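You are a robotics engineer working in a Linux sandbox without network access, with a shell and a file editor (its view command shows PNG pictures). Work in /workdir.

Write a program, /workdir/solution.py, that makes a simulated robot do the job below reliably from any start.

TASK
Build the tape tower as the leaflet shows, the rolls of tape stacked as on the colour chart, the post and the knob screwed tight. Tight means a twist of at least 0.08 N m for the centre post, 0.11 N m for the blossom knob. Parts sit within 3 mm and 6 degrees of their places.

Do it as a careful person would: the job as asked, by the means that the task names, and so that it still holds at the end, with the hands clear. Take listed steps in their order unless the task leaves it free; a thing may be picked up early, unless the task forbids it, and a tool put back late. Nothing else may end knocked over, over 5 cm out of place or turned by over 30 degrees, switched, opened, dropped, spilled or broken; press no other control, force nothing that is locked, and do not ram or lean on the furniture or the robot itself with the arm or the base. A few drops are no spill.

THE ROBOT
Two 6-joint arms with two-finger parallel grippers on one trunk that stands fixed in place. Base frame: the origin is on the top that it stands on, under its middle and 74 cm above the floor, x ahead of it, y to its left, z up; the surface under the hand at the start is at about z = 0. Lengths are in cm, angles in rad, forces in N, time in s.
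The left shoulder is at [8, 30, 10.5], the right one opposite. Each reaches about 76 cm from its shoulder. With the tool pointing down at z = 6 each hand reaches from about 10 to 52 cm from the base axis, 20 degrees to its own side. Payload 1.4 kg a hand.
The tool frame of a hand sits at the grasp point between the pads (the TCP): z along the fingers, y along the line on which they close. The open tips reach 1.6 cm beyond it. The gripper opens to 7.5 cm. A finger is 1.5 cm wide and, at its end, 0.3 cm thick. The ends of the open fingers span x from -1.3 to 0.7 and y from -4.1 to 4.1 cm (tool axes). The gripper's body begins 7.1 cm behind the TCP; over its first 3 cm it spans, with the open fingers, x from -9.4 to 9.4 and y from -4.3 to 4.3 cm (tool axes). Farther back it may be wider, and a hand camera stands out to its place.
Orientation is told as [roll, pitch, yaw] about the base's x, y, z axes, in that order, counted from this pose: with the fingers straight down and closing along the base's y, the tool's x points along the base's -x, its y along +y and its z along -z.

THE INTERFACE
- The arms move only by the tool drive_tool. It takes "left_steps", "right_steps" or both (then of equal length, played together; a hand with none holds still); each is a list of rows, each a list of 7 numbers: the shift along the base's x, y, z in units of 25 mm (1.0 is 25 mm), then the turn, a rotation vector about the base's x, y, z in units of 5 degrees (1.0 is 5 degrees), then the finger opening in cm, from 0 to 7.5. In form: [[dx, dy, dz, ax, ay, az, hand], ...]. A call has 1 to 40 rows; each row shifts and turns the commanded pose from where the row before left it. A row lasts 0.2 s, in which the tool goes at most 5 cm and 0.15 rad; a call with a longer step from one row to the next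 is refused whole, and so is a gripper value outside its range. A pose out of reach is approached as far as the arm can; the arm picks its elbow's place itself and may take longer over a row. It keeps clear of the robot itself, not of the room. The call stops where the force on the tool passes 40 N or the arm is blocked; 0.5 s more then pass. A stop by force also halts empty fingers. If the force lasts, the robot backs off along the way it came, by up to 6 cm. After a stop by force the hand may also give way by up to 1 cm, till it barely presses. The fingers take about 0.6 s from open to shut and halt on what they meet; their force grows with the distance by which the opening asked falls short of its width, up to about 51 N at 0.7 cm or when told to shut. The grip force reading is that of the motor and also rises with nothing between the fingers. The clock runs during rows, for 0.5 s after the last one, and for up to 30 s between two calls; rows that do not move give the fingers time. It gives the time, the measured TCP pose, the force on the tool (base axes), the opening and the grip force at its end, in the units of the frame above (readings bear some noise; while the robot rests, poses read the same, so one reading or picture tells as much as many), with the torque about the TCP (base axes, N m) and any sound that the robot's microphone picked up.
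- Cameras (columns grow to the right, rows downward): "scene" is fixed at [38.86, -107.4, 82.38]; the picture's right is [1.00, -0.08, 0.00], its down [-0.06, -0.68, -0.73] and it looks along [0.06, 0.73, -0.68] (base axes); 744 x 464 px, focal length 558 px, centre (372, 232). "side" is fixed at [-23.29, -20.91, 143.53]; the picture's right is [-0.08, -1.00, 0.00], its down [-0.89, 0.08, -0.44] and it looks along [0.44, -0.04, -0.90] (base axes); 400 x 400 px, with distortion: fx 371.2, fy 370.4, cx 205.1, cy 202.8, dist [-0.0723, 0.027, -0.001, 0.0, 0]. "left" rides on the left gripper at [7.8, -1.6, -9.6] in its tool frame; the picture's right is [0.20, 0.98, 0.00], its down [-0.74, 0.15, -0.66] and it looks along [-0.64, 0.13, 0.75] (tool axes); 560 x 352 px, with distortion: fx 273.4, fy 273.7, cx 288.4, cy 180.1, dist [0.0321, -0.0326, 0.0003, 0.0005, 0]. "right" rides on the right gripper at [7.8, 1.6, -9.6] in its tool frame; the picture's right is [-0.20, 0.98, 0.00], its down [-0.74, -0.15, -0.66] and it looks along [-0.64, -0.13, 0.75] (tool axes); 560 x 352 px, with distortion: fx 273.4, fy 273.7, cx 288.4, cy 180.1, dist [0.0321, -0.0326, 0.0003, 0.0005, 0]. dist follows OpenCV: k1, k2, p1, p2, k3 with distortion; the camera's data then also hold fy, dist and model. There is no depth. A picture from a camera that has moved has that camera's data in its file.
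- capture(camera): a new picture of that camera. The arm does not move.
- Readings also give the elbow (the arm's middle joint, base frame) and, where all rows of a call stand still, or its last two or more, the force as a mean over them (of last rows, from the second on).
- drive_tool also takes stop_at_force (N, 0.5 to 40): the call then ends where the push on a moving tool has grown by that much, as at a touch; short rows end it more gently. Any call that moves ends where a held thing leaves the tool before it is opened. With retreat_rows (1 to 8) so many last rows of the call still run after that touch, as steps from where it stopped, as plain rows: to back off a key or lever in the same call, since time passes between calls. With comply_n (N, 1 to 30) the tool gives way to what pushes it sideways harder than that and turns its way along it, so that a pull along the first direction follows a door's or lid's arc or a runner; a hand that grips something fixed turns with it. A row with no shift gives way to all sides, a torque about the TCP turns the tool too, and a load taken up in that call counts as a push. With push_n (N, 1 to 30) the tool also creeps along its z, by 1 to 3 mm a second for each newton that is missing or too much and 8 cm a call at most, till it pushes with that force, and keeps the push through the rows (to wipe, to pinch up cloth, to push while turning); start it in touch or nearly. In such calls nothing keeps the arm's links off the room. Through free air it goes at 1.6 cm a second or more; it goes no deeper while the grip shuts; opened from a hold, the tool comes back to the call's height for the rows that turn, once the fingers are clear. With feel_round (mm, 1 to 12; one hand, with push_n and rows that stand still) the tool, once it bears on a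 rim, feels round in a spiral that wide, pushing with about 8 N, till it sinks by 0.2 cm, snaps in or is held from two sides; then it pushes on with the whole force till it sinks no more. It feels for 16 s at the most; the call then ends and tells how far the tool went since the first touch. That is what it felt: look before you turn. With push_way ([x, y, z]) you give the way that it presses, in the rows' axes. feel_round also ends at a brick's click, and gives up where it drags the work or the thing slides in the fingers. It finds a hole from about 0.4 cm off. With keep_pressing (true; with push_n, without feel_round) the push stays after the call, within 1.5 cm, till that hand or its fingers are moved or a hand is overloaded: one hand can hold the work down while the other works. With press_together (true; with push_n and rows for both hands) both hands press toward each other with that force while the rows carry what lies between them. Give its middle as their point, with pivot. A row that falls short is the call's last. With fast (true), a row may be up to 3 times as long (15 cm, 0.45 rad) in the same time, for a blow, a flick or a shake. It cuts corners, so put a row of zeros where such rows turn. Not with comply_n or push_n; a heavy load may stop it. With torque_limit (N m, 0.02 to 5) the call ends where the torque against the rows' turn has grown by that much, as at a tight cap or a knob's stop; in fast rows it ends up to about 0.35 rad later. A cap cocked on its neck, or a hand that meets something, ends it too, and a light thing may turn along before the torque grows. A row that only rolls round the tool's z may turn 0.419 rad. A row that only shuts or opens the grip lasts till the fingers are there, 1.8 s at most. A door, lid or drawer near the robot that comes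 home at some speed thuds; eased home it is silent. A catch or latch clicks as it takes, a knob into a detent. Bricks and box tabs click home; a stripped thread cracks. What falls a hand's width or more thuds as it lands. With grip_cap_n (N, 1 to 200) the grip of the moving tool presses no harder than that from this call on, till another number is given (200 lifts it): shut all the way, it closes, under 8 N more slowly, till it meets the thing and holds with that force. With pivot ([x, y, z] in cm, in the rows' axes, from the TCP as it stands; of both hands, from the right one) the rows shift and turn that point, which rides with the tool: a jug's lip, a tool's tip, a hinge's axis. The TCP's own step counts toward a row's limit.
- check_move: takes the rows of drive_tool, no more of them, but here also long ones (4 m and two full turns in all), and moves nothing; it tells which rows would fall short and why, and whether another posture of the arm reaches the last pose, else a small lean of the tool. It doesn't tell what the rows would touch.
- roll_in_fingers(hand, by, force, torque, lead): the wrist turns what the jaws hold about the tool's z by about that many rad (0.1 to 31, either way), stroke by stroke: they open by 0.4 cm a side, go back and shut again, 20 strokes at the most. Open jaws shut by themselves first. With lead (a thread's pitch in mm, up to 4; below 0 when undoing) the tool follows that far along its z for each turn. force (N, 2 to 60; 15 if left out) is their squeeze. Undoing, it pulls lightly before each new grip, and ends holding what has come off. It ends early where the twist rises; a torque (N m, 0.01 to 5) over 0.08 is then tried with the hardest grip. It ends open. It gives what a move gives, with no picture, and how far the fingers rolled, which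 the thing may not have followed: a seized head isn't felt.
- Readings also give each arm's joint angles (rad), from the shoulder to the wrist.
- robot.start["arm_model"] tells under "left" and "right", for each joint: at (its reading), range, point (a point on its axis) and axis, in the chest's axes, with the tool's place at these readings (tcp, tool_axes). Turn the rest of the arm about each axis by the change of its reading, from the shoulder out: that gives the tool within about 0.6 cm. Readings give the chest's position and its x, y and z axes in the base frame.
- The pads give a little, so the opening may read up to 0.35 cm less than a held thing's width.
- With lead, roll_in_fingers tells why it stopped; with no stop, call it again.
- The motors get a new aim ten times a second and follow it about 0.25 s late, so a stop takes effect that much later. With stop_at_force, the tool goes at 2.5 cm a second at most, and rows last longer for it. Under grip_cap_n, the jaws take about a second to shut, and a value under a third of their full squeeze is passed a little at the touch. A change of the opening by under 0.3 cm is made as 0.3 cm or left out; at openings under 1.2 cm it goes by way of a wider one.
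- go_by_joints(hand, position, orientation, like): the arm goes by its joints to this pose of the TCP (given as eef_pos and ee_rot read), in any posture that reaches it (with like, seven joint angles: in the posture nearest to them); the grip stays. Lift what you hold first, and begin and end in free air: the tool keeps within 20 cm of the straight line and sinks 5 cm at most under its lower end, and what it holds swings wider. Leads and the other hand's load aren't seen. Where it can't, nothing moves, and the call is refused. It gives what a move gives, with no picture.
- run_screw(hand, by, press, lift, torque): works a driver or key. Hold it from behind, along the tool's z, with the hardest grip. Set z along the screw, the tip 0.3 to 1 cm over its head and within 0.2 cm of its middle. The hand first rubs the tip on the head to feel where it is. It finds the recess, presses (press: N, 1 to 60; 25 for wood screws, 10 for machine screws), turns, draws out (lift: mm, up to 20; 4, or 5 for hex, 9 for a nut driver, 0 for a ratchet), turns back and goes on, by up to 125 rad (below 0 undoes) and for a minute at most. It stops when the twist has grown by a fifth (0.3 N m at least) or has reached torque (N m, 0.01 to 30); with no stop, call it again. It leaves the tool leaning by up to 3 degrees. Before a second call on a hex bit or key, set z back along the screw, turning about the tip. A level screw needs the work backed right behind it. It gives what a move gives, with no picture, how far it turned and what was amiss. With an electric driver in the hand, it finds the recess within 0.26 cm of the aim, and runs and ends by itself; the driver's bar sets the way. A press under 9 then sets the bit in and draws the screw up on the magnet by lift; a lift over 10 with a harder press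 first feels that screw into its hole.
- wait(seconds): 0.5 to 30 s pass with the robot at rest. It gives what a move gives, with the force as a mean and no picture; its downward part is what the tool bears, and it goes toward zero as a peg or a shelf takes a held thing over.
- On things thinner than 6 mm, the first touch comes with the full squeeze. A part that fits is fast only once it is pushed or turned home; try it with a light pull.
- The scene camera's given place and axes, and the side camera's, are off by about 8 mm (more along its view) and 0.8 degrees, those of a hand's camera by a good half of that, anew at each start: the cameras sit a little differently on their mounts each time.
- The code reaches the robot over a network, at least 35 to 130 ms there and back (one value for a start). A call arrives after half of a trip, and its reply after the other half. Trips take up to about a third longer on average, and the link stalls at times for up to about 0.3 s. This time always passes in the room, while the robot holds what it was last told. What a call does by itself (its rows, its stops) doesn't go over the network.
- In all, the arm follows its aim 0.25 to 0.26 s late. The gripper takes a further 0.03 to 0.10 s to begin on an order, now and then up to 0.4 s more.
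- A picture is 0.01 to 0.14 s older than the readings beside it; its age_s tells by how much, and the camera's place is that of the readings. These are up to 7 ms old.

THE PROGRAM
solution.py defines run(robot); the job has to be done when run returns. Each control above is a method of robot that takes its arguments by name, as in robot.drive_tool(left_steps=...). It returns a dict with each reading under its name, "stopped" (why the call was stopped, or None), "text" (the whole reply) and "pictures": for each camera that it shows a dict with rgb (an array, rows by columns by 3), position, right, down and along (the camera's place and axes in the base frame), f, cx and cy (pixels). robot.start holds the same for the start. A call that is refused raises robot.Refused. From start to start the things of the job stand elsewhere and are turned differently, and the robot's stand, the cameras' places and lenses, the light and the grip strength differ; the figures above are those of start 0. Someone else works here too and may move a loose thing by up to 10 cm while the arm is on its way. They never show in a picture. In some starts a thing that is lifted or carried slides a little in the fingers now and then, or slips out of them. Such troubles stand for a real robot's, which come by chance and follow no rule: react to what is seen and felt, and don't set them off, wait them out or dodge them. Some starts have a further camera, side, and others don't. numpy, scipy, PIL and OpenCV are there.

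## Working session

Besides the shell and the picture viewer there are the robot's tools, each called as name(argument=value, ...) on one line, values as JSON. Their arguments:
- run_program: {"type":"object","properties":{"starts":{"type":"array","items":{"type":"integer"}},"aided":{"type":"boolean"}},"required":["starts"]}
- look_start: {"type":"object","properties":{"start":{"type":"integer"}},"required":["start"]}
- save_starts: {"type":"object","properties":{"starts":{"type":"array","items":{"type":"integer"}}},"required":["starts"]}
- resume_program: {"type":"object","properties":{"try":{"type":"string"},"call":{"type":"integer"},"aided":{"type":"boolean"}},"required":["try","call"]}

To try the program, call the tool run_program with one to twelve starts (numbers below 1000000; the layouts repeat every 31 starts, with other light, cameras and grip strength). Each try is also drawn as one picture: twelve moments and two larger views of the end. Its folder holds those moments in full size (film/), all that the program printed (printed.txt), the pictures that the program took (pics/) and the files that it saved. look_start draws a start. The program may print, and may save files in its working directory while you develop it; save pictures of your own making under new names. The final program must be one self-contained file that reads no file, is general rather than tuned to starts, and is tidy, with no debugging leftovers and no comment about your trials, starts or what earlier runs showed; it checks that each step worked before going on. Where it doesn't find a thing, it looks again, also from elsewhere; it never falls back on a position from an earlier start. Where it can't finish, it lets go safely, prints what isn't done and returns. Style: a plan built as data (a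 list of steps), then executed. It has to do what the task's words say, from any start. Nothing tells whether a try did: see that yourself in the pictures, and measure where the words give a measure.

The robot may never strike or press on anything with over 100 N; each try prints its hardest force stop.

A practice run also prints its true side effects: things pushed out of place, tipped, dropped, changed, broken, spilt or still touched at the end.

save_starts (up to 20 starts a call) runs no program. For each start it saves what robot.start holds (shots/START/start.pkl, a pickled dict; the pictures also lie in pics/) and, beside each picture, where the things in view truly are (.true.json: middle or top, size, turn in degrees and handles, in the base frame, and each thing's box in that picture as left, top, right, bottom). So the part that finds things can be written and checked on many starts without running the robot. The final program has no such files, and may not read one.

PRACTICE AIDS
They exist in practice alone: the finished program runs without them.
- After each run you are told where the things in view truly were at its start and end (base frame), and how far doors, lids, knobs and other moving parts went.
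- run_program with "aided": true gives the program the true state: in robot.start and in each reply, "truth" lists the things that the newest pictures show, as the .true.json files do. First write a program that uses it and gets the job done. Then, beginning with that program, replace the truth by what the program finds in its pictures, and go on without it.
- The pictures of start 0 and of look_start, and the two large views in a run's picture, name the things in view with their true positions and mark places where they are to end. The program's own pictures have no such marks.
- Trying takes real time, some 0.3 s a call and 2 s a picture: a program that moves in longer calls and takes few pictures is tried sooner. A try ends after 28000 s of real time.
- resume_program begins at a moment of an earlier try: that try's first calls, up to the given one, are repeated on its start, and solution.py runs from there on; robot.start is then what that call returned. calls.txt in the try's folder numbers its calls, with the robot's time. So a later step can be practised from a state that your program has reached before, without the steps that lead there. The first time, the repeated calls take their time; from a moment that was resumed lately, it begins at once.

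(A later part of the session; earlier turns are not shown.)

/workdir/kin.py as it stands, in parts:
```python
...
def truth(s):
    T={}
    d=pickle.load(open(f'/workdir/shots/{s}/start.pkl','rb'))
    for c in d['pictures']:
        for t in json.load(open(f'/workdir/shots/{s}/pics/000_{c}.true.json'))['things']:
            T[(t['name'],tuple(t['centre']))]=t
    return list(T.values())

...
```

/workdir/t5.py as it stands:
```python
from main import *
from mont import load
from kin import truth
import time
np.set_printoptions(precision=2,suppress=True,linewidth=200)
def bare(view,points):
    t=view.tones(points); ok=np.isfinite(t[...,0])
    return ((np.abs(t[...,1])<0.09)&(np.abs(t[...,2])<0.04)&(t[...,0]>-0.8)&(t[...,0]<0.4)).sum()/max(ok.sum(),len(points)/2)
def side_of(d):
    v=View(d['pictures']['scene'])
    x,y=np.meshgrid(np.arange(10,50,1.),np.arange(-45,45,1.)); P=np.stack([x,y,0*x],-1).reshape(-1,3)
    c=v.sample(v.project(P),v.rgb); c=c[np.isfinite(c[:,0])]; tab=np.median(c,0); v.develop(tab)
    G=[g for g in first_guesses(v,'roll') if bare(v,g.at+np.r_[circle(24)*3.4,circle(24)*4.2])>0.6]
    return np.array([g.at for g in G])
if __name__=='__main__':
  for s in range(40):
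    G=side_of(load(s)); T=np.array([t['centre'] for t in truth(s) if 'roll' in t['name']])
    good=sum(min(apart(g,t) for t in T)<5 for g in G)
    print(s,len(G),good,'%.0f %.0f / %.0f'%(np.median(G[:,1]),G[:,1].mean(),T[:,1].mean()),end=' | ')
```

```bash
cd /workdir && cat src/p3_arm.py src/p4_room.py
```

```text
# ----------------------------------------------------------------- the arm

class Arm:
    """One arm. Poses are true ones, as far as the errors of its readings are known."""

    def __init__(self, robot, side):
        self.robot, self.side = robot, side
        self.linkage = Linkage(robot.start["arm_model"][side], np.array(robot.start["chest position"]))
        self.reply = robot.start
        self.opening = OPEN
        self.aim = self.reading

    def read(self, name):
        return self.reply[f"{self.side}_{name}"]

    @property
    def reading(self):
        axes = Rotation.from_euler("xyz", self.read("ee_rot")).as_matrix() @ FINGERS_DOWN
        return Pose(self.read("eef_pos"), axes)

    @property
    def angles(self):
        return self.linkage.angles(self.reading)

    @property
    def pose(self):
        return self.linkage.true_pose(self.angles)

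    def order(self, pose):
        """What the readings are to show for the tool to be at a pose."""
        angles = self.linkage.solve(pose, margin=0.0)
        if angles is None:
            raise Trouble("out of reach")
        return self.linkage.tool(angles)

    def drive(self, orders, rest=0, **options):
        """Send rows that lead through these ordered poses; tells why it stopped, if it did."""
        rows = []
        for order in orders:
            shift, spin = self.aim.to(order)
            rows.append([*(shift / 2.5), *(spin / (5 * DEG)), self.opening])
            self.aim = order
        rows += [[0.0] * 6 + [self.opening]] * rest
        for first in range(0, len(rows), 40):
            steps = {f"{self.side}_steps": np.array(rows[first:first + 40]).tolist()}
            self.reply = self.robot.drive_tool(**steps, **options)
            if self.reply["stopped"]:
                break
        if self.reply["stopped"] or "push_n" in options:
            self.aim = self.reading
        return self.reply["stopped"]

    def follow(self, orders, **options):
        """Move through free air, and make sure of having got there."""
        if length(self.aim.at - self.reading.at) > 1.2:
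            self.aim = self.reading
        stopped = self.drive(orders(self.aim), **options)
        shift, spin = self.reading.to(self.aim)
        if stopped or length(shift) > 2.5 or length(spin) > 6 * DEG:
            self.aim = self.reading
            raise Trouble(stopped or "the arm fell short")

    def travel(self, postures):
        self.follow(lambda aim: [self.linkage.tool(angles) for angles in postures])

    def glide(self, pose, step=2.0):
        """Go straight to a pose."""
        self.follow(lambda aim: straight(aim, self.order(pose), step))

    def nudge(self, pose, step=1.2):
        """Move by what the readings lack of a pose. This takes up the joints' friction and sag."""
        shift, spin = self.reading.to(self.order(pose))
        stopped = self.drive(straight(self.aim, self.aim.turned(spin).shifted(shift), step))
        if stopped:
            raise Trouble(stopped)

    def settle(self, pose, tolerance=0.15):
        """Nudge till the tool is at a pose; tells how far it still is."""
        for _ in range(4):
            self.nudge(pose)
            if length(self.pose.at - pose.at) < tolerance:
                break
        return length(self.pose.at - pose.at)

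    def grip(self, opening, **options):
        self.opening = float(np.clip(opening, 0, OPEN))
        self.drive([], 3, **options)
        return self.read("width")


Mark = namedtuple("Mark", "view ray tone")


class Eye:
    """The hand camera of an arm. Rolls seen from two places tell the arm's errors."""

    MOUNT_SPREAD = np.array([0.5, 0.5, 0.5, 0.4 * DEG, 0.4 * DEG, 0.4 * DEG])

    def __init__(self, arm):
        self.arm = arm
        self.given = arm.reading.inverse() @ View(arm.robot.start["pictures"][arm.side]).given
        self.offset = np.zeros(6)
        self.views, self.marks = [], []
        self.tips = None
        self.table = None

    def mount(self, offset=None):
        offset = self.offset if offset is None else offset
        return self.given.turned(offset[3:]).shifted(offset[:3])

    def look(self):
        view = View(self.arm.robot.capture(camera=self.arm.side)["pictures"][self.arm.side])
        return self.adopt(view, self.arm.read("width"))

    def adopt(self, view, opening):
        view.angles, view.opening = self.arm.linkage.angles(view.given @ self.given.inverse()), opening
        view.pose = self.tool(view) @ self.mount()
        self.views.append(view)
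        if self.table is not None:
            self.develop(view)
        return view

    def tool(self, view):
        return self.arm.linkage.true_pose(view.angles)

    def develop(self, view):
        view.develop(self.table, [self.mount().inverse().place(piece) for piece in finger_pieces(view.opening)])

    def mark(self, view, seen):
        """Note the ray on which a roll's ring was seen."""
        ray = view.pose.inverse().place(seen.pose.at + UP * ROLL_HEIGHT)
        self.marks.append(Mark(view, ray / length(ray), seen.tone))

    def adjust(self):
        """Learn from the first pictures the table's colour and the errors of the readings."""
        self.table = np.median([view.rgb[:130:3, ::3] for view in self.views], (0, 1, 2))
        self.tips = fingertips(self.views)
        self.calibrate()
        for tolerances in ((40, 15, 5), (15, 5)):
            self.marks = []
            for view in self.views:
                self.develop(view)
                for seen in filter(None, (sighting(view, "roll", guess) for guess in first_guesses(view, "roll"))):
                    self.mark(view, seen)
            self.calibrate(tolerances)
        self.marks = []

    def _places(self, cameras):
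        """Where each mark's ray meets the height of the rings, and the ray itself."""
        starts = np.array([cameras[mark.view].at for mark in self.marks]).reshape(-1, 3)
        rays = np.array([cameras[mark.view].axes @ mark.ray for mark in self.marks]).reshape(-1, 3)
        rays = rays * (starts[:, 2:] - ROLL_HEIGHT) / np.maximum(-rays[:, 2:], 0.05)
        return (starts + rays)[:, :2], rays

    def _pairs(self, tolerance):
        """Pairs of marks that are likely the same roll, with weights that turn cm into pixels."""
        places, rays = self._places({mark.view: mark.view.pose for mark in self.marks})
        lengths = np.linalg.norm(rays, axis=1)
        slant = rays[:, :2] / rays[:, 2:]
        spreads = (lengths / 270)[:, None, None] ** 2 * (np.eye(2) + slant[:, :, None] * slant[:, None])
        first, second = np.triu_indices(len(places), 1)
        weights = np.linalg.inv(np.linalg.cholesky(spreads[first] + spreads[second] + 0.02 ** 2 * np.eye(2)))
        gaps = np.linalg.norm(np.einsum("nij,nj->ni", weights, places[first] - places[second]), axis=1)
        tones = np.array([mark.tone for mark in self.marks]).reshape(-1, 3)
        alike = (gaps < tolerance) & (np.linalg.norm(tones[first] - tones[second], axis=1) < 0.3)
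        return first[alike], second[alike], weights[alike]

    def calibrate(self, tolerances=(5,)):
        """Fit the errors of the readings and the camera's mount to the marks and the fingertips."""
        linkage, views = self.arm.linkage, {mark.view for mark in self.marks}
        spread = np.r_[self.MOUNT_SPREAD, linkage.ERROR_SPREAD]
        corners = (TIP + [0, OPEN / 2, 0]) * [[1, -1, 1], [1, 1, 1]]

        def misses(x, first, second, weights, scale):
            mount = self.mount(x[:6] * spread[:6])
            places, _ = self._places({v: linkage.true_pose(v.angles, x[6:] * spread[6:]) @ mount for v in views})
            gaps = np.einsum("nij,nj->ni", weights, places[first] - places[second])
            size = (gaps ** 2).sum(1, keepdims=True) / scale ** 2 + 1e-9
            tips = (self.views[0].project(corners, mount) - self.tips).ravel()
            return np.r_[x, tips / 1.2, (gaps * np.sqrt(np.log1p(size) / size)).ravel()]

        for tolerance in tolerances:
            x = least_squares(misses, np.r_[self.offset, linkage.errors] / spread, max_nfev=12,
                              args=(*self._pairs(tolerance), tolerance / 5)).x * spread
            self.offset, linkage.errors = x[:6], x[6:]
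            for view in self.views:
                view.pose = self.tool(view) @ self.mount()


# ------------------------------------------------------- keeping clear of things

# The hand and the arm are balls (x, y, z, radius). All that stands in the room,
# but for the boards, is made of upright columns (x, y, radius, foot, top).

@functools.lru_cache(maxsize=None)
def hand_balls(opening, camera):
    """The fingers, the gripper's body and its camera, in tool axes."""
    balls = []
    for z in (1.55, 0.8, 0.0, -0.7, -1.5, -2.4, -3.3, -4.2, -5.2, -6.2):
        back = np.interp(-z, [-1.55, 0.7, 4.0, 6.2], [0.65, 2.3, 4.5, 6.5])
        thick = np.interp(-z, [-1.55, 1.4, 5.0], [0.3, 0.7, 2.5])
        balls += [(x, side * (opening / 2 + y), z, 0.0) for x in np.linspace(-back, 0.55, math.ceil(back / 1.1) + 1)
                  for y in (0, thick) for side in (-1, 1)]
    balls += [(x, y, -7.3, 1.1) for x in np.linspace(-8.4, -0.4, 7) for y in np.linspace(-3.3, 3.3, 6)]
    balls += [(x, y, -9.3, 1.6) for x in (-7.9, -4.4, -0.9) for y in (-2.8, 0, 2.8)]
    balls += [(-4.4, 0, z, 4.0) for z in (-11.5, -15.0)]
    balls += [(x, camera[1] * x / camera[0], -10.8, 1.0) for x in (1.0, 2.5, 4.0, 5.5)]
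    return np.array(balls + [(camera[0] + 0.2, camera[1], camera[2] - 0.5, 2.2)])


def arm_balls(linkage, angles):
    """Upper arm, forearm and wrist."""
    shoulder, elbow, knuckle, wrist = linkage.chain(angles)
    outward = turn_z(angles[0]) @ turn_y(angles[1:4].sum()) @ [-1, 0, 0]
    middles = np.r_[np.linspace(shoulder, elbow, 5)[2:], np.linspace(elbow, knuckle, 6)[1:], [wrist, wrist + 6 * outward]]
    return np.c_[middles, [3.8, 3.8, 5.2, 3.8, 3.8, 3.8, 3.8, 4.2, 4.0, 3.8]]


def carried(pose, balls):
    return np.c_[pose.place(balls[:, :3]), balls[:, 3]]


def ball_columns(balls):
    return [(x, y, radius, z - radius, z + radius) for x, y, z, radius in balls]


def arm_columns(eye):
    """An arm that stands still, with its hand and its pedestal."""
    arm = eye.arm
    hand = [(-1, y, z, 2.4 - 0.15 * z) for y in (-4, 4) for z in (0, -4)]
    hand += [(-4.4, 0, -9, 6.0), (-4.4, 0, -14, 4.2), (3, 0, -10.5, 2.2), (*eye.given.at, 2.8)]
    balls = np.r_[carried(arm.pose, np.array(hand)), arm_balls(arm.linkage, arm.angles)]
    return ball_columns(balls) + pedestal_columns(arm.linkage.foot)


def part_columns(kind, pose):
    """The columns of a part; one that doesn't stand upright is a row of short ones."""
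    columns = []
    for x, y, radius, foot, top in KINDS[kind].columns:
        if pose.lean < 15 * DEG:
            at = pose.place([x, y, foot])
            columns.append((at[0], at[1], radius, at[2], at[2] + top - foot))
        else:
            middles = pose.place([(x, y, z) for z in np.linspace(foot, top, math.ceil((top - foot) / radius) + 1)])
            columns += ball_columns([(*middle, radius) for middle in middles])
    return columns


def part_balls(kind, pose):
    """Points round a part, for when it is a hand's load."""
    rings = [circle(12) * radius + (x, y, z) for x, y, radius, foot, top in KINDS[kind].columns
             for z in np.linspace(foot, top, math.ceil((top - foot) / 1.5) + 1)]
    return np.pad(pose.place(np.concatenate(rings)), ((0, 0), (0, 1)))


def pedestal_columns(foot):
    """An arm's pedestal and the plate that it is bolted to."""
    return [(foot[0], foot[1], 4.8, 0, 14.0)] + [(foot[0] + x, foot[1] + y, 2.2, 0, 0.9)
                                                for x in (-1.8, 1.8) for y in (-8.2, -5, 5, 8.2)]


def mast_columns():
    return [(0, 0, 5.8, 0, 10.5)] + [(-0.45 * (z - 10), 0, 3.6, z - 2, z + 2) for z in range(12, 60, 4)]


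def column_gaps(balls, columns):
    """For each set of balls, how far it stays from the nearest column."""
    columns = np.reshape(columns, (-1, 5))
    low, high = (limit(balls[..., :3].reshape(-1, 3), 0) for limit in (np.min, np.max))
    reach = columns[:, 2:3] + 7
    columns = columns[((columns[:, :2] > low[:2] - reach) & (columns[:, :2] < high[:2] + reach)).all(1)
                      & (columns[:, 4] > low[2] - 7)]
    x, y, z, radius = (balls[..., k, None] for k in range(4))
    level = np.hypot(x - columns[:, 0], y - columns[:, 1]) - columns[:, 2]
    height = np.maximum(columns[:, 3] - z, z - columns[:, 4])
    gaps = np.hypot(np.maximum(level, 0), np.maximum(height, 0)) + np.minimum(np.maximum(level, height), 0)
    return (gaps - radius).min((1, 2), initial=9.0)


def board_distances(points, board):
    """How far points are from a board, taken with its stand and all the room behind it."""
    back, side, up = np.moveaxis(board.pose.inverse().place(points), -1, 0)
    face = up * math.sin(board.lean) - back * math.cos(board.lean)
    return np.maximum.reduce([face, np.abs(side) - board.width / 2, up - board.height * math.cos(board.lean)])


class Space:
    """What one arm has to keep clear of, given its fingers' opening and its load."""

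    LIFTS = np.array([(0, 0), (7, 0), (0, 8), (8, 8), (16, 0), (18, -12), (14, 14), (28, -18), (28, 0), (40, -20)]) * DEG

    def __init__(self, eye, columns, boards, opening=OPEN, load=(), floor=0.0):
        self.linkage, self.columns, self.boards, self.floor = eye.arm.linkage, columns, boards, floor
        self.hand = np.r_[hand_balls(round(opening, 1), tuple(eye.given.at)), np.reshape(load, (-1, 4))]

    def gaps(self, postures):
        """How far the hand, its load and the arm stay from everything, in each posture."""
        hand = np.array([carried(self.linkage.true_pose(angles), self.hand) for angles in postures])
        arm = np.array([arm_balls(self.linkage, angles) for angles in postures])
        whole = np.concatenate([hand, arm], 1)
        gaps = [column_gaps(hand, self.columns + pedestal_columns(self.linkage.foot)), column_gaps(arm, self.columns),
                (whole[..., 2] - whole[..., 3]).min(1) - self.floor]
        gaps += [(board_distances(whole[..., :3], board) - whole[..., 3]).min(1) - 0.7 for board in self.boards]
        return np.min(gaps, 0)

    def gap(self, poses):
        """The least gap over some poses of the tool; minus infinity if one is out of reach."""
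        postures = [self.linkage.solve(pose) for pose in poses]
        return -np.inf if any(angles is None for angles in postures) else self.gaps(postures).min()

    def between(self, start, end, step=1.0):
        """Postures from one to another, each a row's length apart, without the first."""
        ends = [self.linkage.tool(angles) for angles in (start, (start + end) / 2, end)]
        moves = [a.to(b) for a, b in zip(ends, ends[1:])]
        rows = 2 * max(max(length(shift) / 3.0, length(spin) / 0.11) for shift, spin in moves)
        return list(np.linspace(start, end, math.ceil(rows / step) + 2)[1:])

    def lifted(self, angles):
        """The posture itself, and some in which the hand is higher or nearer."""
        low, high = self.linkage.limits.T
        changes = [[0, -back, -stretch, back + stretch, 0, 0] for back, stretch in self.LIFTS[1:]]
        return [angles] + [np.clip(angles + change, np.maximum(low + 2 * DEG, [-4, -4, 12 * DEG, -4, -4, -4]), high - 2 * DEG)
                           for change in changes]

    def route(self, start, goal, margin=1.3):
        """Postures that lead clear of everything to a goal."""
        leave, arrive = np.minimum(self.gaps([start, goal]) - 0.15, margin)
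        exits = [(a, way) for a in self.lifted(start) for way in [self.between(start, a, 0.6)] if self.gaps(way).min() > leave]
        entries = [(b, way) for b in self.lifted(goal) for way in [self.between(b, goal, 0.6)] if self.gaps(way).min() > arrive]
        pairs = sorted(itertools.product(exits, entries), key=lambda pair: len(pair[0][1]) + len(pair[1][1]))
        for (a, _), (b, _) in pairs:
            gaps = self.gaps(self.between(a, b, 0.6))
            steps = np.arange(len(gaps)) * 0.25
            if (gaps > np.minimum.reduce([leave + steps, arrive + steps[::-1], np.full(len(gaps), margin)])).all():
                corners = [start] + [via for via in (a, b) if via is not start and via is not goal] + [goal]
                return [angles for ends in zip(corners, corners[1:]) for angles in self.between(*ends)]
        raise Trouble("no clear way")
```

```bash
cd /workdir && cat src/p5_bench.py src/p6_look.py; cat rig.py; cat tr.sh
```

```text
# ------------------------------------------------------ what lies on the table

@dataclass(eq=False)
class Part:
    """A loose part, with the sum of what the pictures have told of it."""
    kind: str
    pose: Pose
    tone: np.ndarray = None
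    weight: float = 0.0
    doubts: int = 0

    @property
    def columns(self):
        return part_columns(self.kind, self.pose)

    def add(self, seen):
        if apart(seen.pose.at, self.pose.at) > 1.2:
            self.weight = 0.0
        share = seen.weight / (seen.weight + self.weight)
        shift, period = seen.pose.at - self.pose.at, KINDS[self.kind].period
        spin = wrapped(seen.pose.yaw - self.pose.yaw, period) if period else 0.0
        self.pose = self.pose.turned(UP * spin * share).shifted(shift * share)
        if seen.tone is not None:
            self.tone = self.tone + (seen.tone - self.tone) * share
        self.weight, self.doubts = self.weight + seen.weight, 0


# A place in the tower: the kind of part that goes there, its peg (None for the
# middle), the height of the part's foot at home, and a roll's colour.
Seat = namedtuple("Seat", "kind peg height colour", defaults=(None,))


class Tower:
    """The base and what has been built on it. Its x axis points to the back left peg."""

    def __init__(self, pose):
        self.pose = upright(pose.at, wrapped(pose.yaw - 60 * DEG, 120 * DEG) + 60 * DEG)
        self.filled = []

    @staticmethod
    def local(seat):
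        return Pose((0 if seat.peg is None else peg_place(seat.peg)) + UP * seat.height)

    def place(self, seat):
        return self.pose @ self.local(seat)

    def columns(self, without=None):
        return part_columns("base", self.pose) + [column for seat in self.filled if seat != without
                                                  for column in part_columns(seat.kind, self.place(seat))]

    def outline(self, eye):
        """The edges that the tower shows of its base, bare pegs, post, spindles and plate."""
        pieces = [(None, disc_outline(eye))]
        pieces += [(None, peg_outline(eye, peg_place(k))) for k in range(3) if all(s.peg != k for s in self.filled)]
        for seat in self.filled:
            if seat.kind in ("post", "spindle", "plate"):
                at = self.local(seat).at
                edges = KINDS[seat.kind].outline(eye - at)
                pieces.append((seat, edges._replace(points=edges.points + at)))
        shown = []
        for own, edges in pieces:
            others = [column for seat in self.filled if seat != own for column in part_columns(seat.kind, self.local(seat))]
            keep = ~hidden(eye, edges.points, others)
            shown.append(Edges(*(values[keep] for values in edges)))
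        return joined(*shown)

    def track(self, view, posts):
        """Fit the tower anew to a picture, wherever in it it has got to; tells whether it shows."""
        for guess in itertools.chain([self.pose], self._elsewhere(view)):
            found = fit([view], guess, self.outline, freedom(0.5, 0.2, 0.004, 0.06), posts, (10, 6, 4, 2.5, 2))
            if found.share > 0.3 and found.count > 30:
                self.pose = upright(found.pose.at, found.pose.yaw)
                return True
        return False

    def _elsewhere(self, view):
        for guess in first_guesses(view, "base")[:3]:
            if apart(guess.at, self.pose.at) < 14:
                for spin in (0, -12, 12, -24, 24):
                    yield upright(guess.at, self.pose.yaw + spin * DEG)


class Bench:
    """All that is known of the table, and how well each patch of it has been seen."""

    def __init__(self, eye, fixed):
        self.eye, self.fixed = eye, fixed
        self.parts, self.boards, self.tower = [], [], None
        self.stands = []
        foot = eye.arm.linkage.foot
        cells = np.array([(x, y, 0.0) for x in range(-12, 90, 3) for y in range(-108, 110, 3)])
        reach = np.linalg.norm(cells - foot, axis=1)
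        self.cells = cells[(reach > 7) & (reach < 80)]
        self.grains = np.full(len(self.cells), 0.6)

    def columns(self, without=None):
        loose = [column for part in self.parts if part is not without for column in part.columns]
        return self.fixed + self.stands + loose + (self.tower.columns(without) if self.tower else [])

    def space(self, without=None, **options):
        return Space(self.eye, self.columns(without), self.boards, **options)

    def screens(self):
        """Columns that block the view of the table: the robot and the tower as a whole."""
        screens = self.fixed + pedestal_columns(self.eye.arm.linkage.foot)[:1]
        if self.tower:
            top = max(column[4] for column in self.tower.columns())
            screens.append((*self.tower.pose.at[:2], 7.2, 0, top if self.tower.filled else BASE_TOP))
        return screens

    def in_sight(self, eye, points):
        """Which points have nothing big between them and a camera."""
        clear = ~hidden(eye, points, self.screens())
        rays = points + (eye - points) * np.linspace(0, 0.8, 12)[:, None, None]
        for board in self.boards:
            clear &= (board_distances(rays, board) > 0).all(0)
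        return clear

    def find_boards(self):
        """Place the leaflet and the chart; the wall is just behind the leaflet."""
        frame = self.tower.pose.turned(-60 * DEG * UP)
        leaflet, chart = (find_board(self.eye.views, board, frame) for board in (leaflet_board(), chart_board()))
        self.boards = [board for board in (leaflet, chart) if board]
        if leaflet:
            self.boards.append(Board(leaflet.pose @ Pose([17, 0, 0]), 400.0, 200.0, 0.0, None))
        if chart:
            self.stands = [(*chart.pose.place([-0.6, side, 0])[:2], 1.9, 0, 1.4) for side in np.linspace(-7, 7, 8)]
        return bool(leaflet and chart)

    def find_base(self, views):
        """Set up the tower where these pictures show the base best."""
        found = [seen for view in views for guess in first_guesses(view, "base")[:2]
                 for seen in [sighting(view, "base", guess)] if seen]
        if found:
            best = max(found, key=lambda seen: seen.weight).pose
            self.tower = Tower(fit(views, best, base_outline, freedom(0.5, yaw=0.2)).pose)
        return bool(found)

    def loose(self, kind):
        return [part for part in self.parts if part.kind == kind]

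    def wanted(self, kind):
        """How many parts of a kind are not yet in the tower."""
        return KINDS[kind].count - sum(seat.kind == kind for seat in self.tower.filled)

    def update(self, view, marking=False):
        """Take in all that a picture shows of the loose parts."""
        for kind in ("plate", "post", "spindle", "knob", "roll"):
            if self.wanted(kind) or self.loose(kind):
                for seen in self._update_kind(view, kind):
                    if marking and kind == "roll":
                        self.eye.mark(view, seen)
        patch = self.cells + (circle(4) * 2 + UP)[:, None]
        shown = view.sees(patch).all(0) & self.in_sight(view.pose.at, self.cells + UP)
        self.grains[shown] = np.minimum(self.grains, view.grain(self.cells))[shown]

    def _update_kind(self, view, kind):
        radius, found, confirmed = KINDS[kind].radius, [], set()
        known = [part for part in self.loose(kind) if part.pose.lean < 15 * DEG]
        guesses = [part.pose for part in known] + first_guesses(view, kind)
        places = np.reshape([guess.at for guess in guesses], (-1, 3)) + UP
        for guess in itertools.compress(guesses, self.in_sight(view.pose.at, places)):
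            if any(apart(guess.at, seen.pose.at) < radius + 1 for seen in found):
                continue
            posts = [c for part in self.parts if apart(part.pose.at, guess.at) > radius + 1 for c in part.columns]
            seen = sighting(view, kind, guess, posts + self.screens())
            if seen and all(apart(seen.pose.at, other.pose.at) > radius + 1 for other in found):
                found.append(seen)
                part = next((p for p in known if apart(p.pose.at, seen.pose.at) < radius + 1), None)
                if part is None:
                    part = Part(kind, seen.pose, seen.tone)
                    self.parts.append(part)
                part.add(seen)
                confirmed.add(part)
        for part in known:
            if part not in confirmed and self._plain_to_see(view, part):
                part.doubts += 2 if view.bare(part.pose.place(KINDS[kind].skin)) > 0.8 else 1
                if part.doubts >= 2 and 1500 * part.doubts / view.grain(part.pose.at) ** 2 > part.weight:
                    self.forget(part)
        return found

    def _plain_to_see(self, view, part):
        points = part_balls(part.kind, part.pose)[:, :3]
        others = [column for other in self.parts if other is not part for column in other.columns]
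        shown = view.sees(points) & self.in_sight(view.pose.at, points + UP * 0.1) & ~hidden(view.pose.at, points, others)
        return shown.mean() > 0.9 and view.grain(part.pose.at) < 0.2

    def forget(self, part):
        """A part is no longer where it was: the table round there has to be seen again."""
        if part in self.parts:
            self.parts.remove(part)
        self.unsee(part.pose.at, 14)

    def unsee(self, at, radius):
        self.grains[np.linalg.norm(self.cells - at * [1, 1, 0], axis=1) < radius] = 0.6

    def rolls(self):
        """The loose rolls by their colours, shared out so that all fit best."""
        colours = [colour for colour in TAPES if all(seat.colour != colour for seat in self.tower.filled)]
        rolls = self.loose("roll")
        costs = np.reshape([tape_mismatch(roll.tone, colour) for roll in rolls for colour in colours],
                           (len(rolls), len(colours)))
        pairs = zip(*linear_sum_assignment(np.minimum(costs, 0.4) ** 2))
        return {colours[c]: rolls[r] for r, c in pairs if costs[r, c] < 0.3}

    def part_for(self, seat):
        """The loose part that is to go to a seat; None if none is known."""
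        if seat.kind == "roll":
            return self.rolls().get(seat.colour)
        return max(self.loose(seat.kind), key=lambda part: part.weight, default=None)

    def complete(self):
        return (len(self.rolls()) >= self.wanted("roll")
                and all(len(self.loose(kind)) >= self.wanted(kind) for kind in ("plate", "post", "spindle", "knob")))

    def unseen(self, near, spread):
        """For each patch of the table, how much a missing part is to be expected there."""
        free = column_gaps(np.pad(self.cells + UP, ((0, 0), (0, 1)))[:, None], self.screens()) > 1.5
        for board in self.boards:
            free &= board_distances(self.cells, board) > 1.5
        distances = np.linalg.norm(self.cells - near * [1, 1, 0], axis=1)
        return free * np.exp(-(distances / spread) ** 2) * np.clip((self.grains - 0.12) / 0.25, 0.01, 1) ** 2


# ------------------------------------------------------------ looking round

class Scout:
    """Takes the hand camera round the table."""

    # Swing toward the mast, reach, height, tilt and turn of the hand, for the first look round.
    TOUR = [(70, 19, 15, 0, 60), (65, 20, 17, 5, 0), (35, 24, 14, 0, 105), (32, 22, 17, 5, 0),
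            (10, 25, 20, 15, 0), (0, 26, 14, 15, 55), (-10, 26, 14, 15, -55), (-32, 22, 17, 5, 0),
            (-35, 24, 14, 0, -105), (-65, 22, 17, 5, 0), (-70, 22, 15, 0, -55)]
    ABOVE_ALL = ROD_TOP + 0.6

    def __init__(self, robot, side):
        self.arm = Arm(robot, side)
        self.eye = Eye(self.arm)
        idle = Eye(Arm(robot, "left" if side == "right" else "right"))
        self.bench = Bench(self.eye, mast_columns() + arm_columns(idle))
        self.foot = self.arm.linkage.foot

    def go(self, pose, space):
        goal = self.arm.linkage.solve(pose, margin=0.0)
        if goal is None:
            raise Trouble("out of reach")
        self.arm.travel(space.route(self.arm.angles, goal))

    def tour(self):
        """Look round from near the arm's foot; tells whether this arm has the base in its reach."""
        self.eye.adopt(View(self.arm.robot.start["pictures"][self.arm.side]), OPEN)
        start = self.arm.pose
        self.arm.glide(Pose([*start.at[:2], max(start.at[2], 15)], tool_axes(bearing(start.at - self.foot), 8 * DEG)))
        inward = -np.sign(self.foot[1]) * DEG
        space = self.bench.space(floor=self.ABOVE_ALL)
        for swing, reach, height, tilt, spin in self.TOUR[::1 if self.arm.angles[0] / inward > -20 else -1]:
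            pose = Pose(self.foot + reach * heading(swing * inward) + UP * height,
                        tool_axes((swing + spin) * inward, tilt * DEG))
            if space.gap([pose]) > 1.3:
                self.go(pose, space)
                self.eye.look()
        self.eye.adjust()
        return self.bench.find_base(self.eye.views) and apart(self.bench.tower.pose.at, self.foot) < 46

    def survey(self):
        """Place the boards and the parts, and look further till nothing is missing."""
        self.bench.find_boards()
        for view in self.eye.views:
            self.bench.update(view, marking=True)
        for _ in range(10):
            if self.bench.complete():
                break
            self.peer(self.bench.unseen(self.bench.tower.pose.at, 40), marking=True)
        self.eye.calibrate()
        self.bench.find_base(self.eye.views)
        self.bench.find_boards()

    def outlooks(self):
        """Poses of the tool from which to look at the table."""
        for swing, reach, height, tilt, spin in itertools.product(
                range(-105, 106, 15), (16, 24, 32, 40, 48, 55), (13.5, 18), (0, 15, 30), (0, -50, 50, -105, 105)):
            pose = Pose(self.foot + reach * heading(swing * DEG) + UP * height, tool_axes((swing + spin) * DEG, tilt * DEG))
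            angles = self.arm.linkage.solve(pose, margin=4 * DEG)
            if angles is not None:
                yield pose, angles

    def peer(self, interest, marking=False):
        """Look from where the patches of most interest show best."""
        bench, lens, now = self.bench, self.eye.views[0], self.arm.angles
        chosen = np.argsort(-interest)[:250]
        cells, interest = bench.cells[chosen] + UP, interest[chosen]
        scored = []
        for pose, angles in self.outlooks():
            camera = pose @ self.eye.mount()
            rays = cells - camera.at
            grains = (rays ** 2).sum(1) / -rays[:, 2] / lens.focal[0]
            pixels = lens.project(cells, camera)
            shown = np.isfinite(lens.sample(pixels + [[[-14, -14]], [[14, -14]], [[-14, 14]], [[14, 14]]])[..., 0]).all(0)
            gains = interest * shown * np.clip((0.36 - grains) / 0.2, 0, 1) / (1 + 0.1 * length(angles - now))
            scored.append((gains, pose, camera))
        scored = sorted(scored, key=lambda entry: -entry[0].sum())[:120]
        scored.sort(key=lambda entry: -entry[0] @ bench.in_sight(entry[2].at, cells))
        space = bench.space(floor=self.ABOVE_ALL)
        gains, pose, _ = next((entry for entry in scored if space.gap([entry[1]]) > 2), (None, None, None))
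        if pose is None:
            bench.grains[chosen[:60]] = 0.12
            return None
        self.go(pose, bench.space())
        view = self.eye.look()
        bench.update(view, marking)
        bench.grains[chosen[gains > 0]] = np.minimum(bench.grains[chosen[gains > 0]], 0.25)
        return view


def working_sides(start):
    """Both arms' names, first that of the arm on whose side the scene camera shows the rolls."""
    view = View(start["pictures"]["scene"])
    middle = np.array([(x, y, 0.0) for x in range(10, 50, 2) for y in range(-45, 45, 2)])
    view.develop(np.nanmedian(view.sample(view.project(middle), view.rgb), 0))
    rolls = filter(None, (sighting(view, "roll", guess) for guess in first_guesses(view, "roll")))
    return ("left", "right") if sum(seen.pose.at[1] for seen in rolls) > 0 else ("right", "left")
"""dev harness: records calls, replays them for resume / offline debugging."""
import pickle, json, os, glob, time, sys
import numpy as np
class End(BaseException): pass
class Refused(Exception): pass
def read(path):
    out=[]
    with open(path,'rb') as f:
        while True:
            try: out.append(pickle.load(f))
            except EOFError: return out
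def folder(n):
    a,_,b=str(n).partition('.'); return glob.glob('/workdir/runs/%03d_start%s'%(int(a),b or '*'))[0]
def brief(k,side=None):
    o={}
    for a,b in k.items():
        if a.endswith('_steps'):
            r=np.array(b); o[a[0]]='n%d d%s r%s w%.1f'%(len(r),(r[:,:3].sum(0)*2.5).round(2).tolist(),(r[:,3:6].sum(0)*5).round(1).tolist(),r[-1,6])
        else: o[a]=np.round(b,2).tolist() if isinstance(b,(list,float)) else b
    return ' '.join(f'{a}={b}' for a,b in o.items())
class Tape:
    def __init__(s,robot=None,past=None,upto=None,record=True):
        s.robot=robot; s.n=0
        s.past=read(folder(past)+'/tape.pkl') if past is not None else [('start',{},dict(robot.start))]
        if upto is not None: s.past=s.past[:upto+1]
        s.start=s.past[0][2]; s.Refused=robot.Refused if robot else Refused
        s.out=open('tape.pkl','wb') if robot and record else None
        s.txt=open('trace.txt','w') if robot and record else None
        s.put(s.past[0]); s.last=s.start
    def put(s,e):
        if s.out: pickle.dump(e,s.out); s.out.flush()
    def note(s,*a):
        t=' '.join(str(x) for x in a)
        if s.txt: s.txt.write('   # '+t+'\n'); s.txt.flush()
        elif not getattr(s,'quiet',0): print('   #',s.n,t)
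    @property
    def live(s): return s.n+1>=len(s.past)
    def __getattr__(s,name):
        if name.startswith('_') or name in('quiet',): raise AttributeError(name)
        def call(**k):
            s.n+=1
            if s.n<len(s.past):
                e=s.past[s.n]
                if e[0]!=name: raise End(f'replay diverged at {s.n}: {e[0]} vs {name}')
                r=e[2]; k=e[1]
            elif s.robot is None: raise End('tape over')
            else:
                try: r=dict(getattr(s.robot,name)(**k))
                except s.Refused as x: r=str(x)
            s.put((name,k,r))
            if s.txt:
                line=f'{s.n} {name} {brief(k)}'
                if isinstance(r,str): line+=' REFUSED '+r
                elif 'time' in r:
                    h=k.get('hand') or ('left' if 'left_steps' in k else 'right' if 'right_steps' in k else getattr(s,'_h','right')); s._h=h
                    line+=f" -> t{r['time']} {r[h+'_eef_pos']} F{r[h+'_force']} T{r[h+'_torque']} w{r[h+'_width']}/{r[h+'_finger_force']}"
                    extra=[l for l in r['text'].split('\n') if not l.startswith(('left_','right_','time:','chest','left joints','right joints'))]
                    if r['stopped']: line+=' STOP '+str(r['stopped'])[:200]
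                    extra=[l for l in extra if not r['stopped'] or str(r['stopped'])[:40] not in l]
                    if extra: line+=' | '+' | '.join(extra)[:400]
                s.txt.write(line+'\n'); s.txt.flush()
            if isinstance(r,str): raise s.Refused(r)
            if 'time' in r: s.last=r
            return r
        return call
def wrap(robot):
    if robot.start.get('time',1)>0 :
        n,c=json.load(open('/workdir/resume.json')); return Tape(robot,n,c)
    return Tape(robot)
# tr.sh run[.start] fromcall [tocall]
F=$(python3 -c "import rig;print(rig.folder('$1'))")
sed -n "/^$2 /,/^${3:-999999} /p" $F/trace.txt | sed 's/capture camera=.*/cap/' | sed -e 's/drive_tool [rl]=//; s/, / /g' | tr '\n' '@' | sed 's/@   # / #/g; s/@/\n/g' | cut -c1-${W:-230}
```

```bash
cd /workdir; cat t6.py; cat kin.py; cat xa.py; ls shots | wc -l; ls runs
```

```text
from main import *
import rig,time,pickle,sys
from kin import truth
np.set_printoptions(precision=2,suppress=True,linewidth=200)
def bare(view,points):
    t=view.tones(points); ok=np.isfinite(t[...,0])
    return ((np.abs(t[...,1])<0.12)&(np.abs(t[...,2])<0.04)&(t[...,0]>-0.8)).sum()/max(ok.sum(),len(points)/3)
class R: pass
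def setup(s,run=20):
    T=rig.read(rig.folder(f'{run}.{s}')+'/tape.pkl'); caps=[e for e in T if e[0]=='capture']; side=caps[0][1]['camera']
    r=R(); r.start=T[0][2]; arm=Arm(r,side); eye=Eye(arm)
    eye.adopt(View(r.start['pictures'][side]),7.5)
    for e in caps: eye.adopt(View(e[2]['pictures'][side]),7.5)
    eye.table=np.median(np.concatenate([v.rgb[:130:3,::3].reshape(-1,3) for v in eye.views]),0)
    eye.tips=fingertips(eye.views); eye.calibrate((5,))
    for v in eye.views: eye.develop(v)
    return eye
def marks(eye):
    eye.marks=[]
    for v in eye.views:
        for g in first_guesses(v,'roll'):
            if bare(v,g.at+np.r_[circle(24)*3.4,circle(24)*4.2])<0.5: continue
            f=fit([v],g,ring_outline,freedom(1))
            if f.share>0.6 and f.count>20: eye.mark(v,f.pose)
def align(A,B):
    a,b=A.mean(0),B.mean(0); U,_,V=np.linalg.svd((A-a).T@(B-b)); Rm=(U@V).T; return lambda P:(P-a)@Rm.T+b
if __name__=='__main__':
  for s in map(int,sys.argv[1:]):
    t=time.time(); eye=setup(s); marks(eye); t1=time.time(); eye.calibrate((40,15,5)); t2=time.time()
    for v in eye.views: eye.develop(v)
    marks(eye); eye.calibrate((5,))
    P,rays=eye._places({v:v.pose for v in eye.views}); Tr=np.array([t['centre'][:2] for t in truth(s) if 'roll' in t['name']])
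    d=np.linalg.norm(P[:,None]-Tr,axis=2); k=d.argmin(1); ok=d.min(1)<3.5
    f=align(P[ok],Tr[k[ok]]); e=np.linalg.norm(f(P[ok])-Tr[k[ok]],axis=1)
    print(s,eye.table.round(),eye.tips.ravel().round(),'marks',len(P),'false',(~ok).sum(),'rolls',len(set(k[ok])),'raw %.2f med %.2f p90 %.2f'%(np.median(d.min(1)),np.median(e),np.percentile(e,90)),(eye.arm.linkage.errors[:5]/DEG).round(1),'t %.1f %.1f'%(t1-t,t2-t1))
    pickle.dump((eye.offset,eye.arm.linkage.errors),open(f'/tmp/e{s}.pkl','wb'))
import numpy as np, pickle, json
from scipy.spatial.transform import Rotation as Rot
def truth(s):
    T={}
    d=pickle.load(open(f'/workdir/shots/{s}/start.pkl','rb'))
    for c in d['pictures']:
        for t in json.load(open(f'/workdir/shots/{s}/pics/000_{c}.true.json'))['things']:
            T[(t['name'],tuple(t['centre']))]=t
    return list(T.values())

def rv(v): return Rot.from_rotvec(v).as_matrix()
def logR(R): return Rot.from_matrix(R).as_rotvec()
DOWN=np.diag([-1.,1,-1])
def rpy(r): return Rot.from_euler('xyz',r).as_matrix()@DOWN
class Kin:
    def __init__(s,m,chest):
        k=[0,1,3,4,5,6]
        s.q0=np.array(m['at'])[k]; s.lim=np.array(m['range'])[k]
        s.pt=np.array(m['point'])[k]+chest; ax=np.array(m['axis'])[k]; s.ax=ax/np.linalg.norm(ax,axis=1)[:,None]
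        s.tcp=np.array(m['tcp'])+chest
        U,_,V=np.linalg.svd(np.array(m['tool_axes']).T); s.R0=U@V
    def fk(s,q,full=False):
        R=np.eye(3); t=np.zeros(3); P=[];A=[]
        for i in range(6):
            P.append(R@s.pt[i]+t); A.append(R@s.ax[i])
            Ri=rv(s.ax[i]*(q[i]-s.q0[i])); t=t+R@(s.pt[i]-Ri@s.pt[i]); R=R@Ri
        if full: return R@s.tcp+t,R@s.R0,np.array(P),np.array(A)
        return R@s.tcp+t,R@s.R0
    def ik(s,p,R,q=None):
        q=s.q0.copy() if q is None else np.array(q,float)
        for it in range(100):
            pp,RR,P,A=s.fk(q,True)
            e=np.r_[p-pp,20*logR(R@RR.T)]
            if np.abs(e).max()<1e-3: break
            J=np.vstack([np.cross(A,pp-P).T,20*A.T])
            dq=np.linalg.solve(J.T@J+0.3*np.eye(6),J.T@e); dq*=min(1,0.3/np.abs(dq).max())
            q=np.clip(q+dq,s.lim[:,0],s.lim[:,1])
        return q,np.linalg.norm(e)
def pose(az,tilt,roll=0):
    return rv([0,0,az])@rv([0,-tilt,0])@DOWN@rv([0,0,roll])
import sys; sys.path.insert(0,'/workdir')
from main import *
import rig,time
from t5 import side_of
np.set_printoptions(precision=2,suppress=True,linewidth=200)
TOUR=[(70,19,15,0,60),(65,20,17,5,0),(35,24,14,0,105),(32,22,17,5,0),(10,25,20,15,0),(0,26,14,15,55),(-10,26,14,15,-55),(-32,22,17,5,0),(-35,24,14,0,-105),(-65,22,17,5,0),(-70,22,15,0,-55)]
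def travel(arm,space,goal):
    arm.aim=arm.reading
    return arm.drive([arm.linkage.tool(q) for q in space.route(arm.angles,goal)])
def run(robot):
    r=rig.wrap(robot); t0=time.time()
    side='left' if np.median(side_of(r.start)[:,1])>0 else 'right'; other='left' if side=='right' else 'right'
    arm,idle=Arm(r,side),Arm(r,other); eye=Eye(arm); s=1 if side=='right' else -1
    for a in (idle,arm):
        K=a.linkage; p=a.pose; az=bearing(p.at-K.foot)
        up=Pose(np.r_[p.at[:2],max(p.at[2],16)],tool_axes(az,8*DEG))
        rest=Pose(K.foot+20*heading(az)+UP*(21 if a is idle else 17),tool_axes(az,(15 if a is idle else 5)*DEG))
        a.drive(straight(a.aim,a.order(up),2.5)+straight(a.order(up),a.order(rest),2.5))
    eye.adopt(View(r.start['pictures'][side]),7.5)
    cols=mast_columns()+pedestal_columns(idle.linkage.foot)
    space=Space(eye,cols,[],floor=10.3); K=arm.linkage
    tour=TOUR if s*arm.angles[0]>-20*DEG else TOUR[::-1]
    for az,rr,z,tilt,dy in tour:
        p=Pose(K.foot+rr*heading(s*az*DEG)+UP*z,tool_axes(s*(az+dy)*DEG,tilt*DEG))
        g=space.gap([p]); r.note('gap',az,dy,g)
        if g<1: continue
        travel(arm,space,K.solve(p)); eye.look()
    r.note('real',t0,time.time())
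40
003_start13
004_start13
005_start13
006_start13
007_start13
008_start13
009_start13
010_start13
011_start13
012_start13
013_start13
014_start13
015_start13
016_start13
017_start13
018_start13
019_start13
020_start0
020_start1
020_start10
020_start11
020_start2
020_start3
020_start4
020_start5
020_start6
020_start7
020_start8
020_start9
```

```bash
cd /workdir && cat xr.py; echo ------; cat xs.py | head -120; echo -----; python3 -c "
import kin,json
t=kin.truth(13)
print(type(t)); print(str(t)[:1500])"
```

```text
from xp import *
def rest(x):
    arm=x.arm; K=arm.linkage
    for at,k,tilt,n in (([27.6,-15.05],0,15,0),([25.2,-29.6],1,15,0),([32.9,-43],1,15,1)):
        hold=x.fetch(ring_outline,at,2.0,tilt,6.0,12)
        peg=x.pegs[k]
        x.jmove(x.over(hold,peg+UP*11.5)); x.go(x.over(hold,peg+UP*10.0),1,rest=2); x.eye.look()
        x.creep(hold,peg,10,8.0,.3)
        x.go(x.over(hold,peg+UP*(2.2+1.5*n)),.8); x.note('at',(arm.pose@hold).at-peg); x.eye.look()
        arm.grip(4.9); x.go(arm.pose.shifted(UP*11),1.5); x.eye.look()
    v=x.view; x.pyaw=first_guesses(x.eye.views[-5],'plate')[0].yaw if 0 else 0
    x.jmove(x.P([50,-30,16],25)); v=x.eye.look(); x.pyaw=first_guesses(v,'plate')[0].yaw
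    import xs; xs.rest(x)
------
from xp import *
def rest(x):
    arm=x.arm; K=arm.linkage
    hold=x.fetch(plate_outline,[65.0,-30.5],2.3,35,5.5,25,yaw=x.pyaw,free=freedom(1,0,0,.2))
    b=x.base; cur=x.over(hold,b.at+UP*13)@hold; d=wrapped(b.yaw-cur.yaw,120*DEG)/DEG; x.note('dyaw',d)
    x.jmove(x.over(hold,b.at+UP*13.5,d)); x.go(x.over(hold,b.at+UP*12.6,d),1,rest=2)
    v=x.eye.look(); bb=x.see(lambda e:base_outline(e,()),b,freedom(.2,.1,.005,0),view=v,reaches=(4,2.5,2)); q=x.see(plate_outline,arm.pose@hold,freedom(.2,.2,.03,.03),view=v,reaches=(6,4,2.5,2)); x.note('hold',hold.at,(arm.pose.inverse()@q).at)
    hold=arm.pose.inverse()@q; cur=x.over(hold,b.at+UP*13)@hold; d=wrapped(b.yaw-cur.yaw,120*DEG)/DEG
    x.creep(hold,bb.at,12.6,8.7,.25,d); x.eye.look()
    x.hold,x.d,x.bb=hold,d,bb
    import xt; xt.rest(x)
-----
<class 'list'>
[{'name': 'wooden spindle', 'centre': [54.6, -25.4, 3.8], 'size': [2.7, 2.7, 7.5], 'yaw': -140.0, 'tilt': 0, 'foot_top_z': [0.0, 7.5], 'box': [220, 164, 229, 179]}, {'name': 'wooden spindle', 'centre': [58.5, -13.0, 3.8], 'size': [2.7, 2.7, 7.5], 'yaw': -71.0, 'tilt': 0, 'foot_top_z': [0.0, 7.5], 'box': [213, 127, 222, 142]}, {'name': 'wooden spindle', 'centre': [39.9, -4.8, 3.8], 'size': [2.7, 2.7, 7.5], 'yaw': 70.0, 'tilt': 0, 'foot_top_z': [0.0, 7.5], 'box': [150, 130, 160, 146]}, {'name': 'red tape roll', 'centre': [28.0, -15.5, 0.8], 'size': [4.1, 4.1, 1.5], 'yaw': -92.0, 'tilt': 0, 'foot_top_z': [0.0, 1.5], 'box': [130, 178, 143, 192]}, {'name': 'orange tape roll', 'centre': [52.0, -37.2, 0.8], 'size': [4.1, 4.1, 1.5], 'yaw': 137.0, 'tilt': 0, 'foot_top_z': [0.0, 1.5], 'box': [227, 203, 241, 216]}, {'name': 'yellow tape roll', 'centre': [25.5, -30.1, 0.8], 'size': [4.1, 4.1, 1.5], 'yaw': -87.0, 'tilt': 0, 'foot_top_z': [0.0, 1.5],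 'box': [142, 221, 155, 234]}, {'name': 'white tape roll', 'centre': [53.2, -8.3, 0.8], 'size': [4.1, 4.1, 1.5], 'yaw': 108.0, 'tilt': 0, 'foot_top_z': [0.0, 1.5], 'box': [190, 126, 203, 140]}, {'name': 'blue tape roll', 'centre': [33.1, -43.6, 0.8], 'size': [4.1, 4.1, 1.5], 'yaw': 55.0, 'tilt': 0, 'foot_top_z': [0.0, 1.5], 'box': [183, 248, 197, 263]}, {'name': 'teal tape roll', 'centre': [36.6, -9.9, 0.8], 'size': [4.1, 4.1, 1.5], 'yaw': -119.0, 'tilt': 0, 'foot_top_z': [0.0, 1.5], 'box': [147, 152, 160, 165]}, {'name': 'green tape roll', 'ce
```

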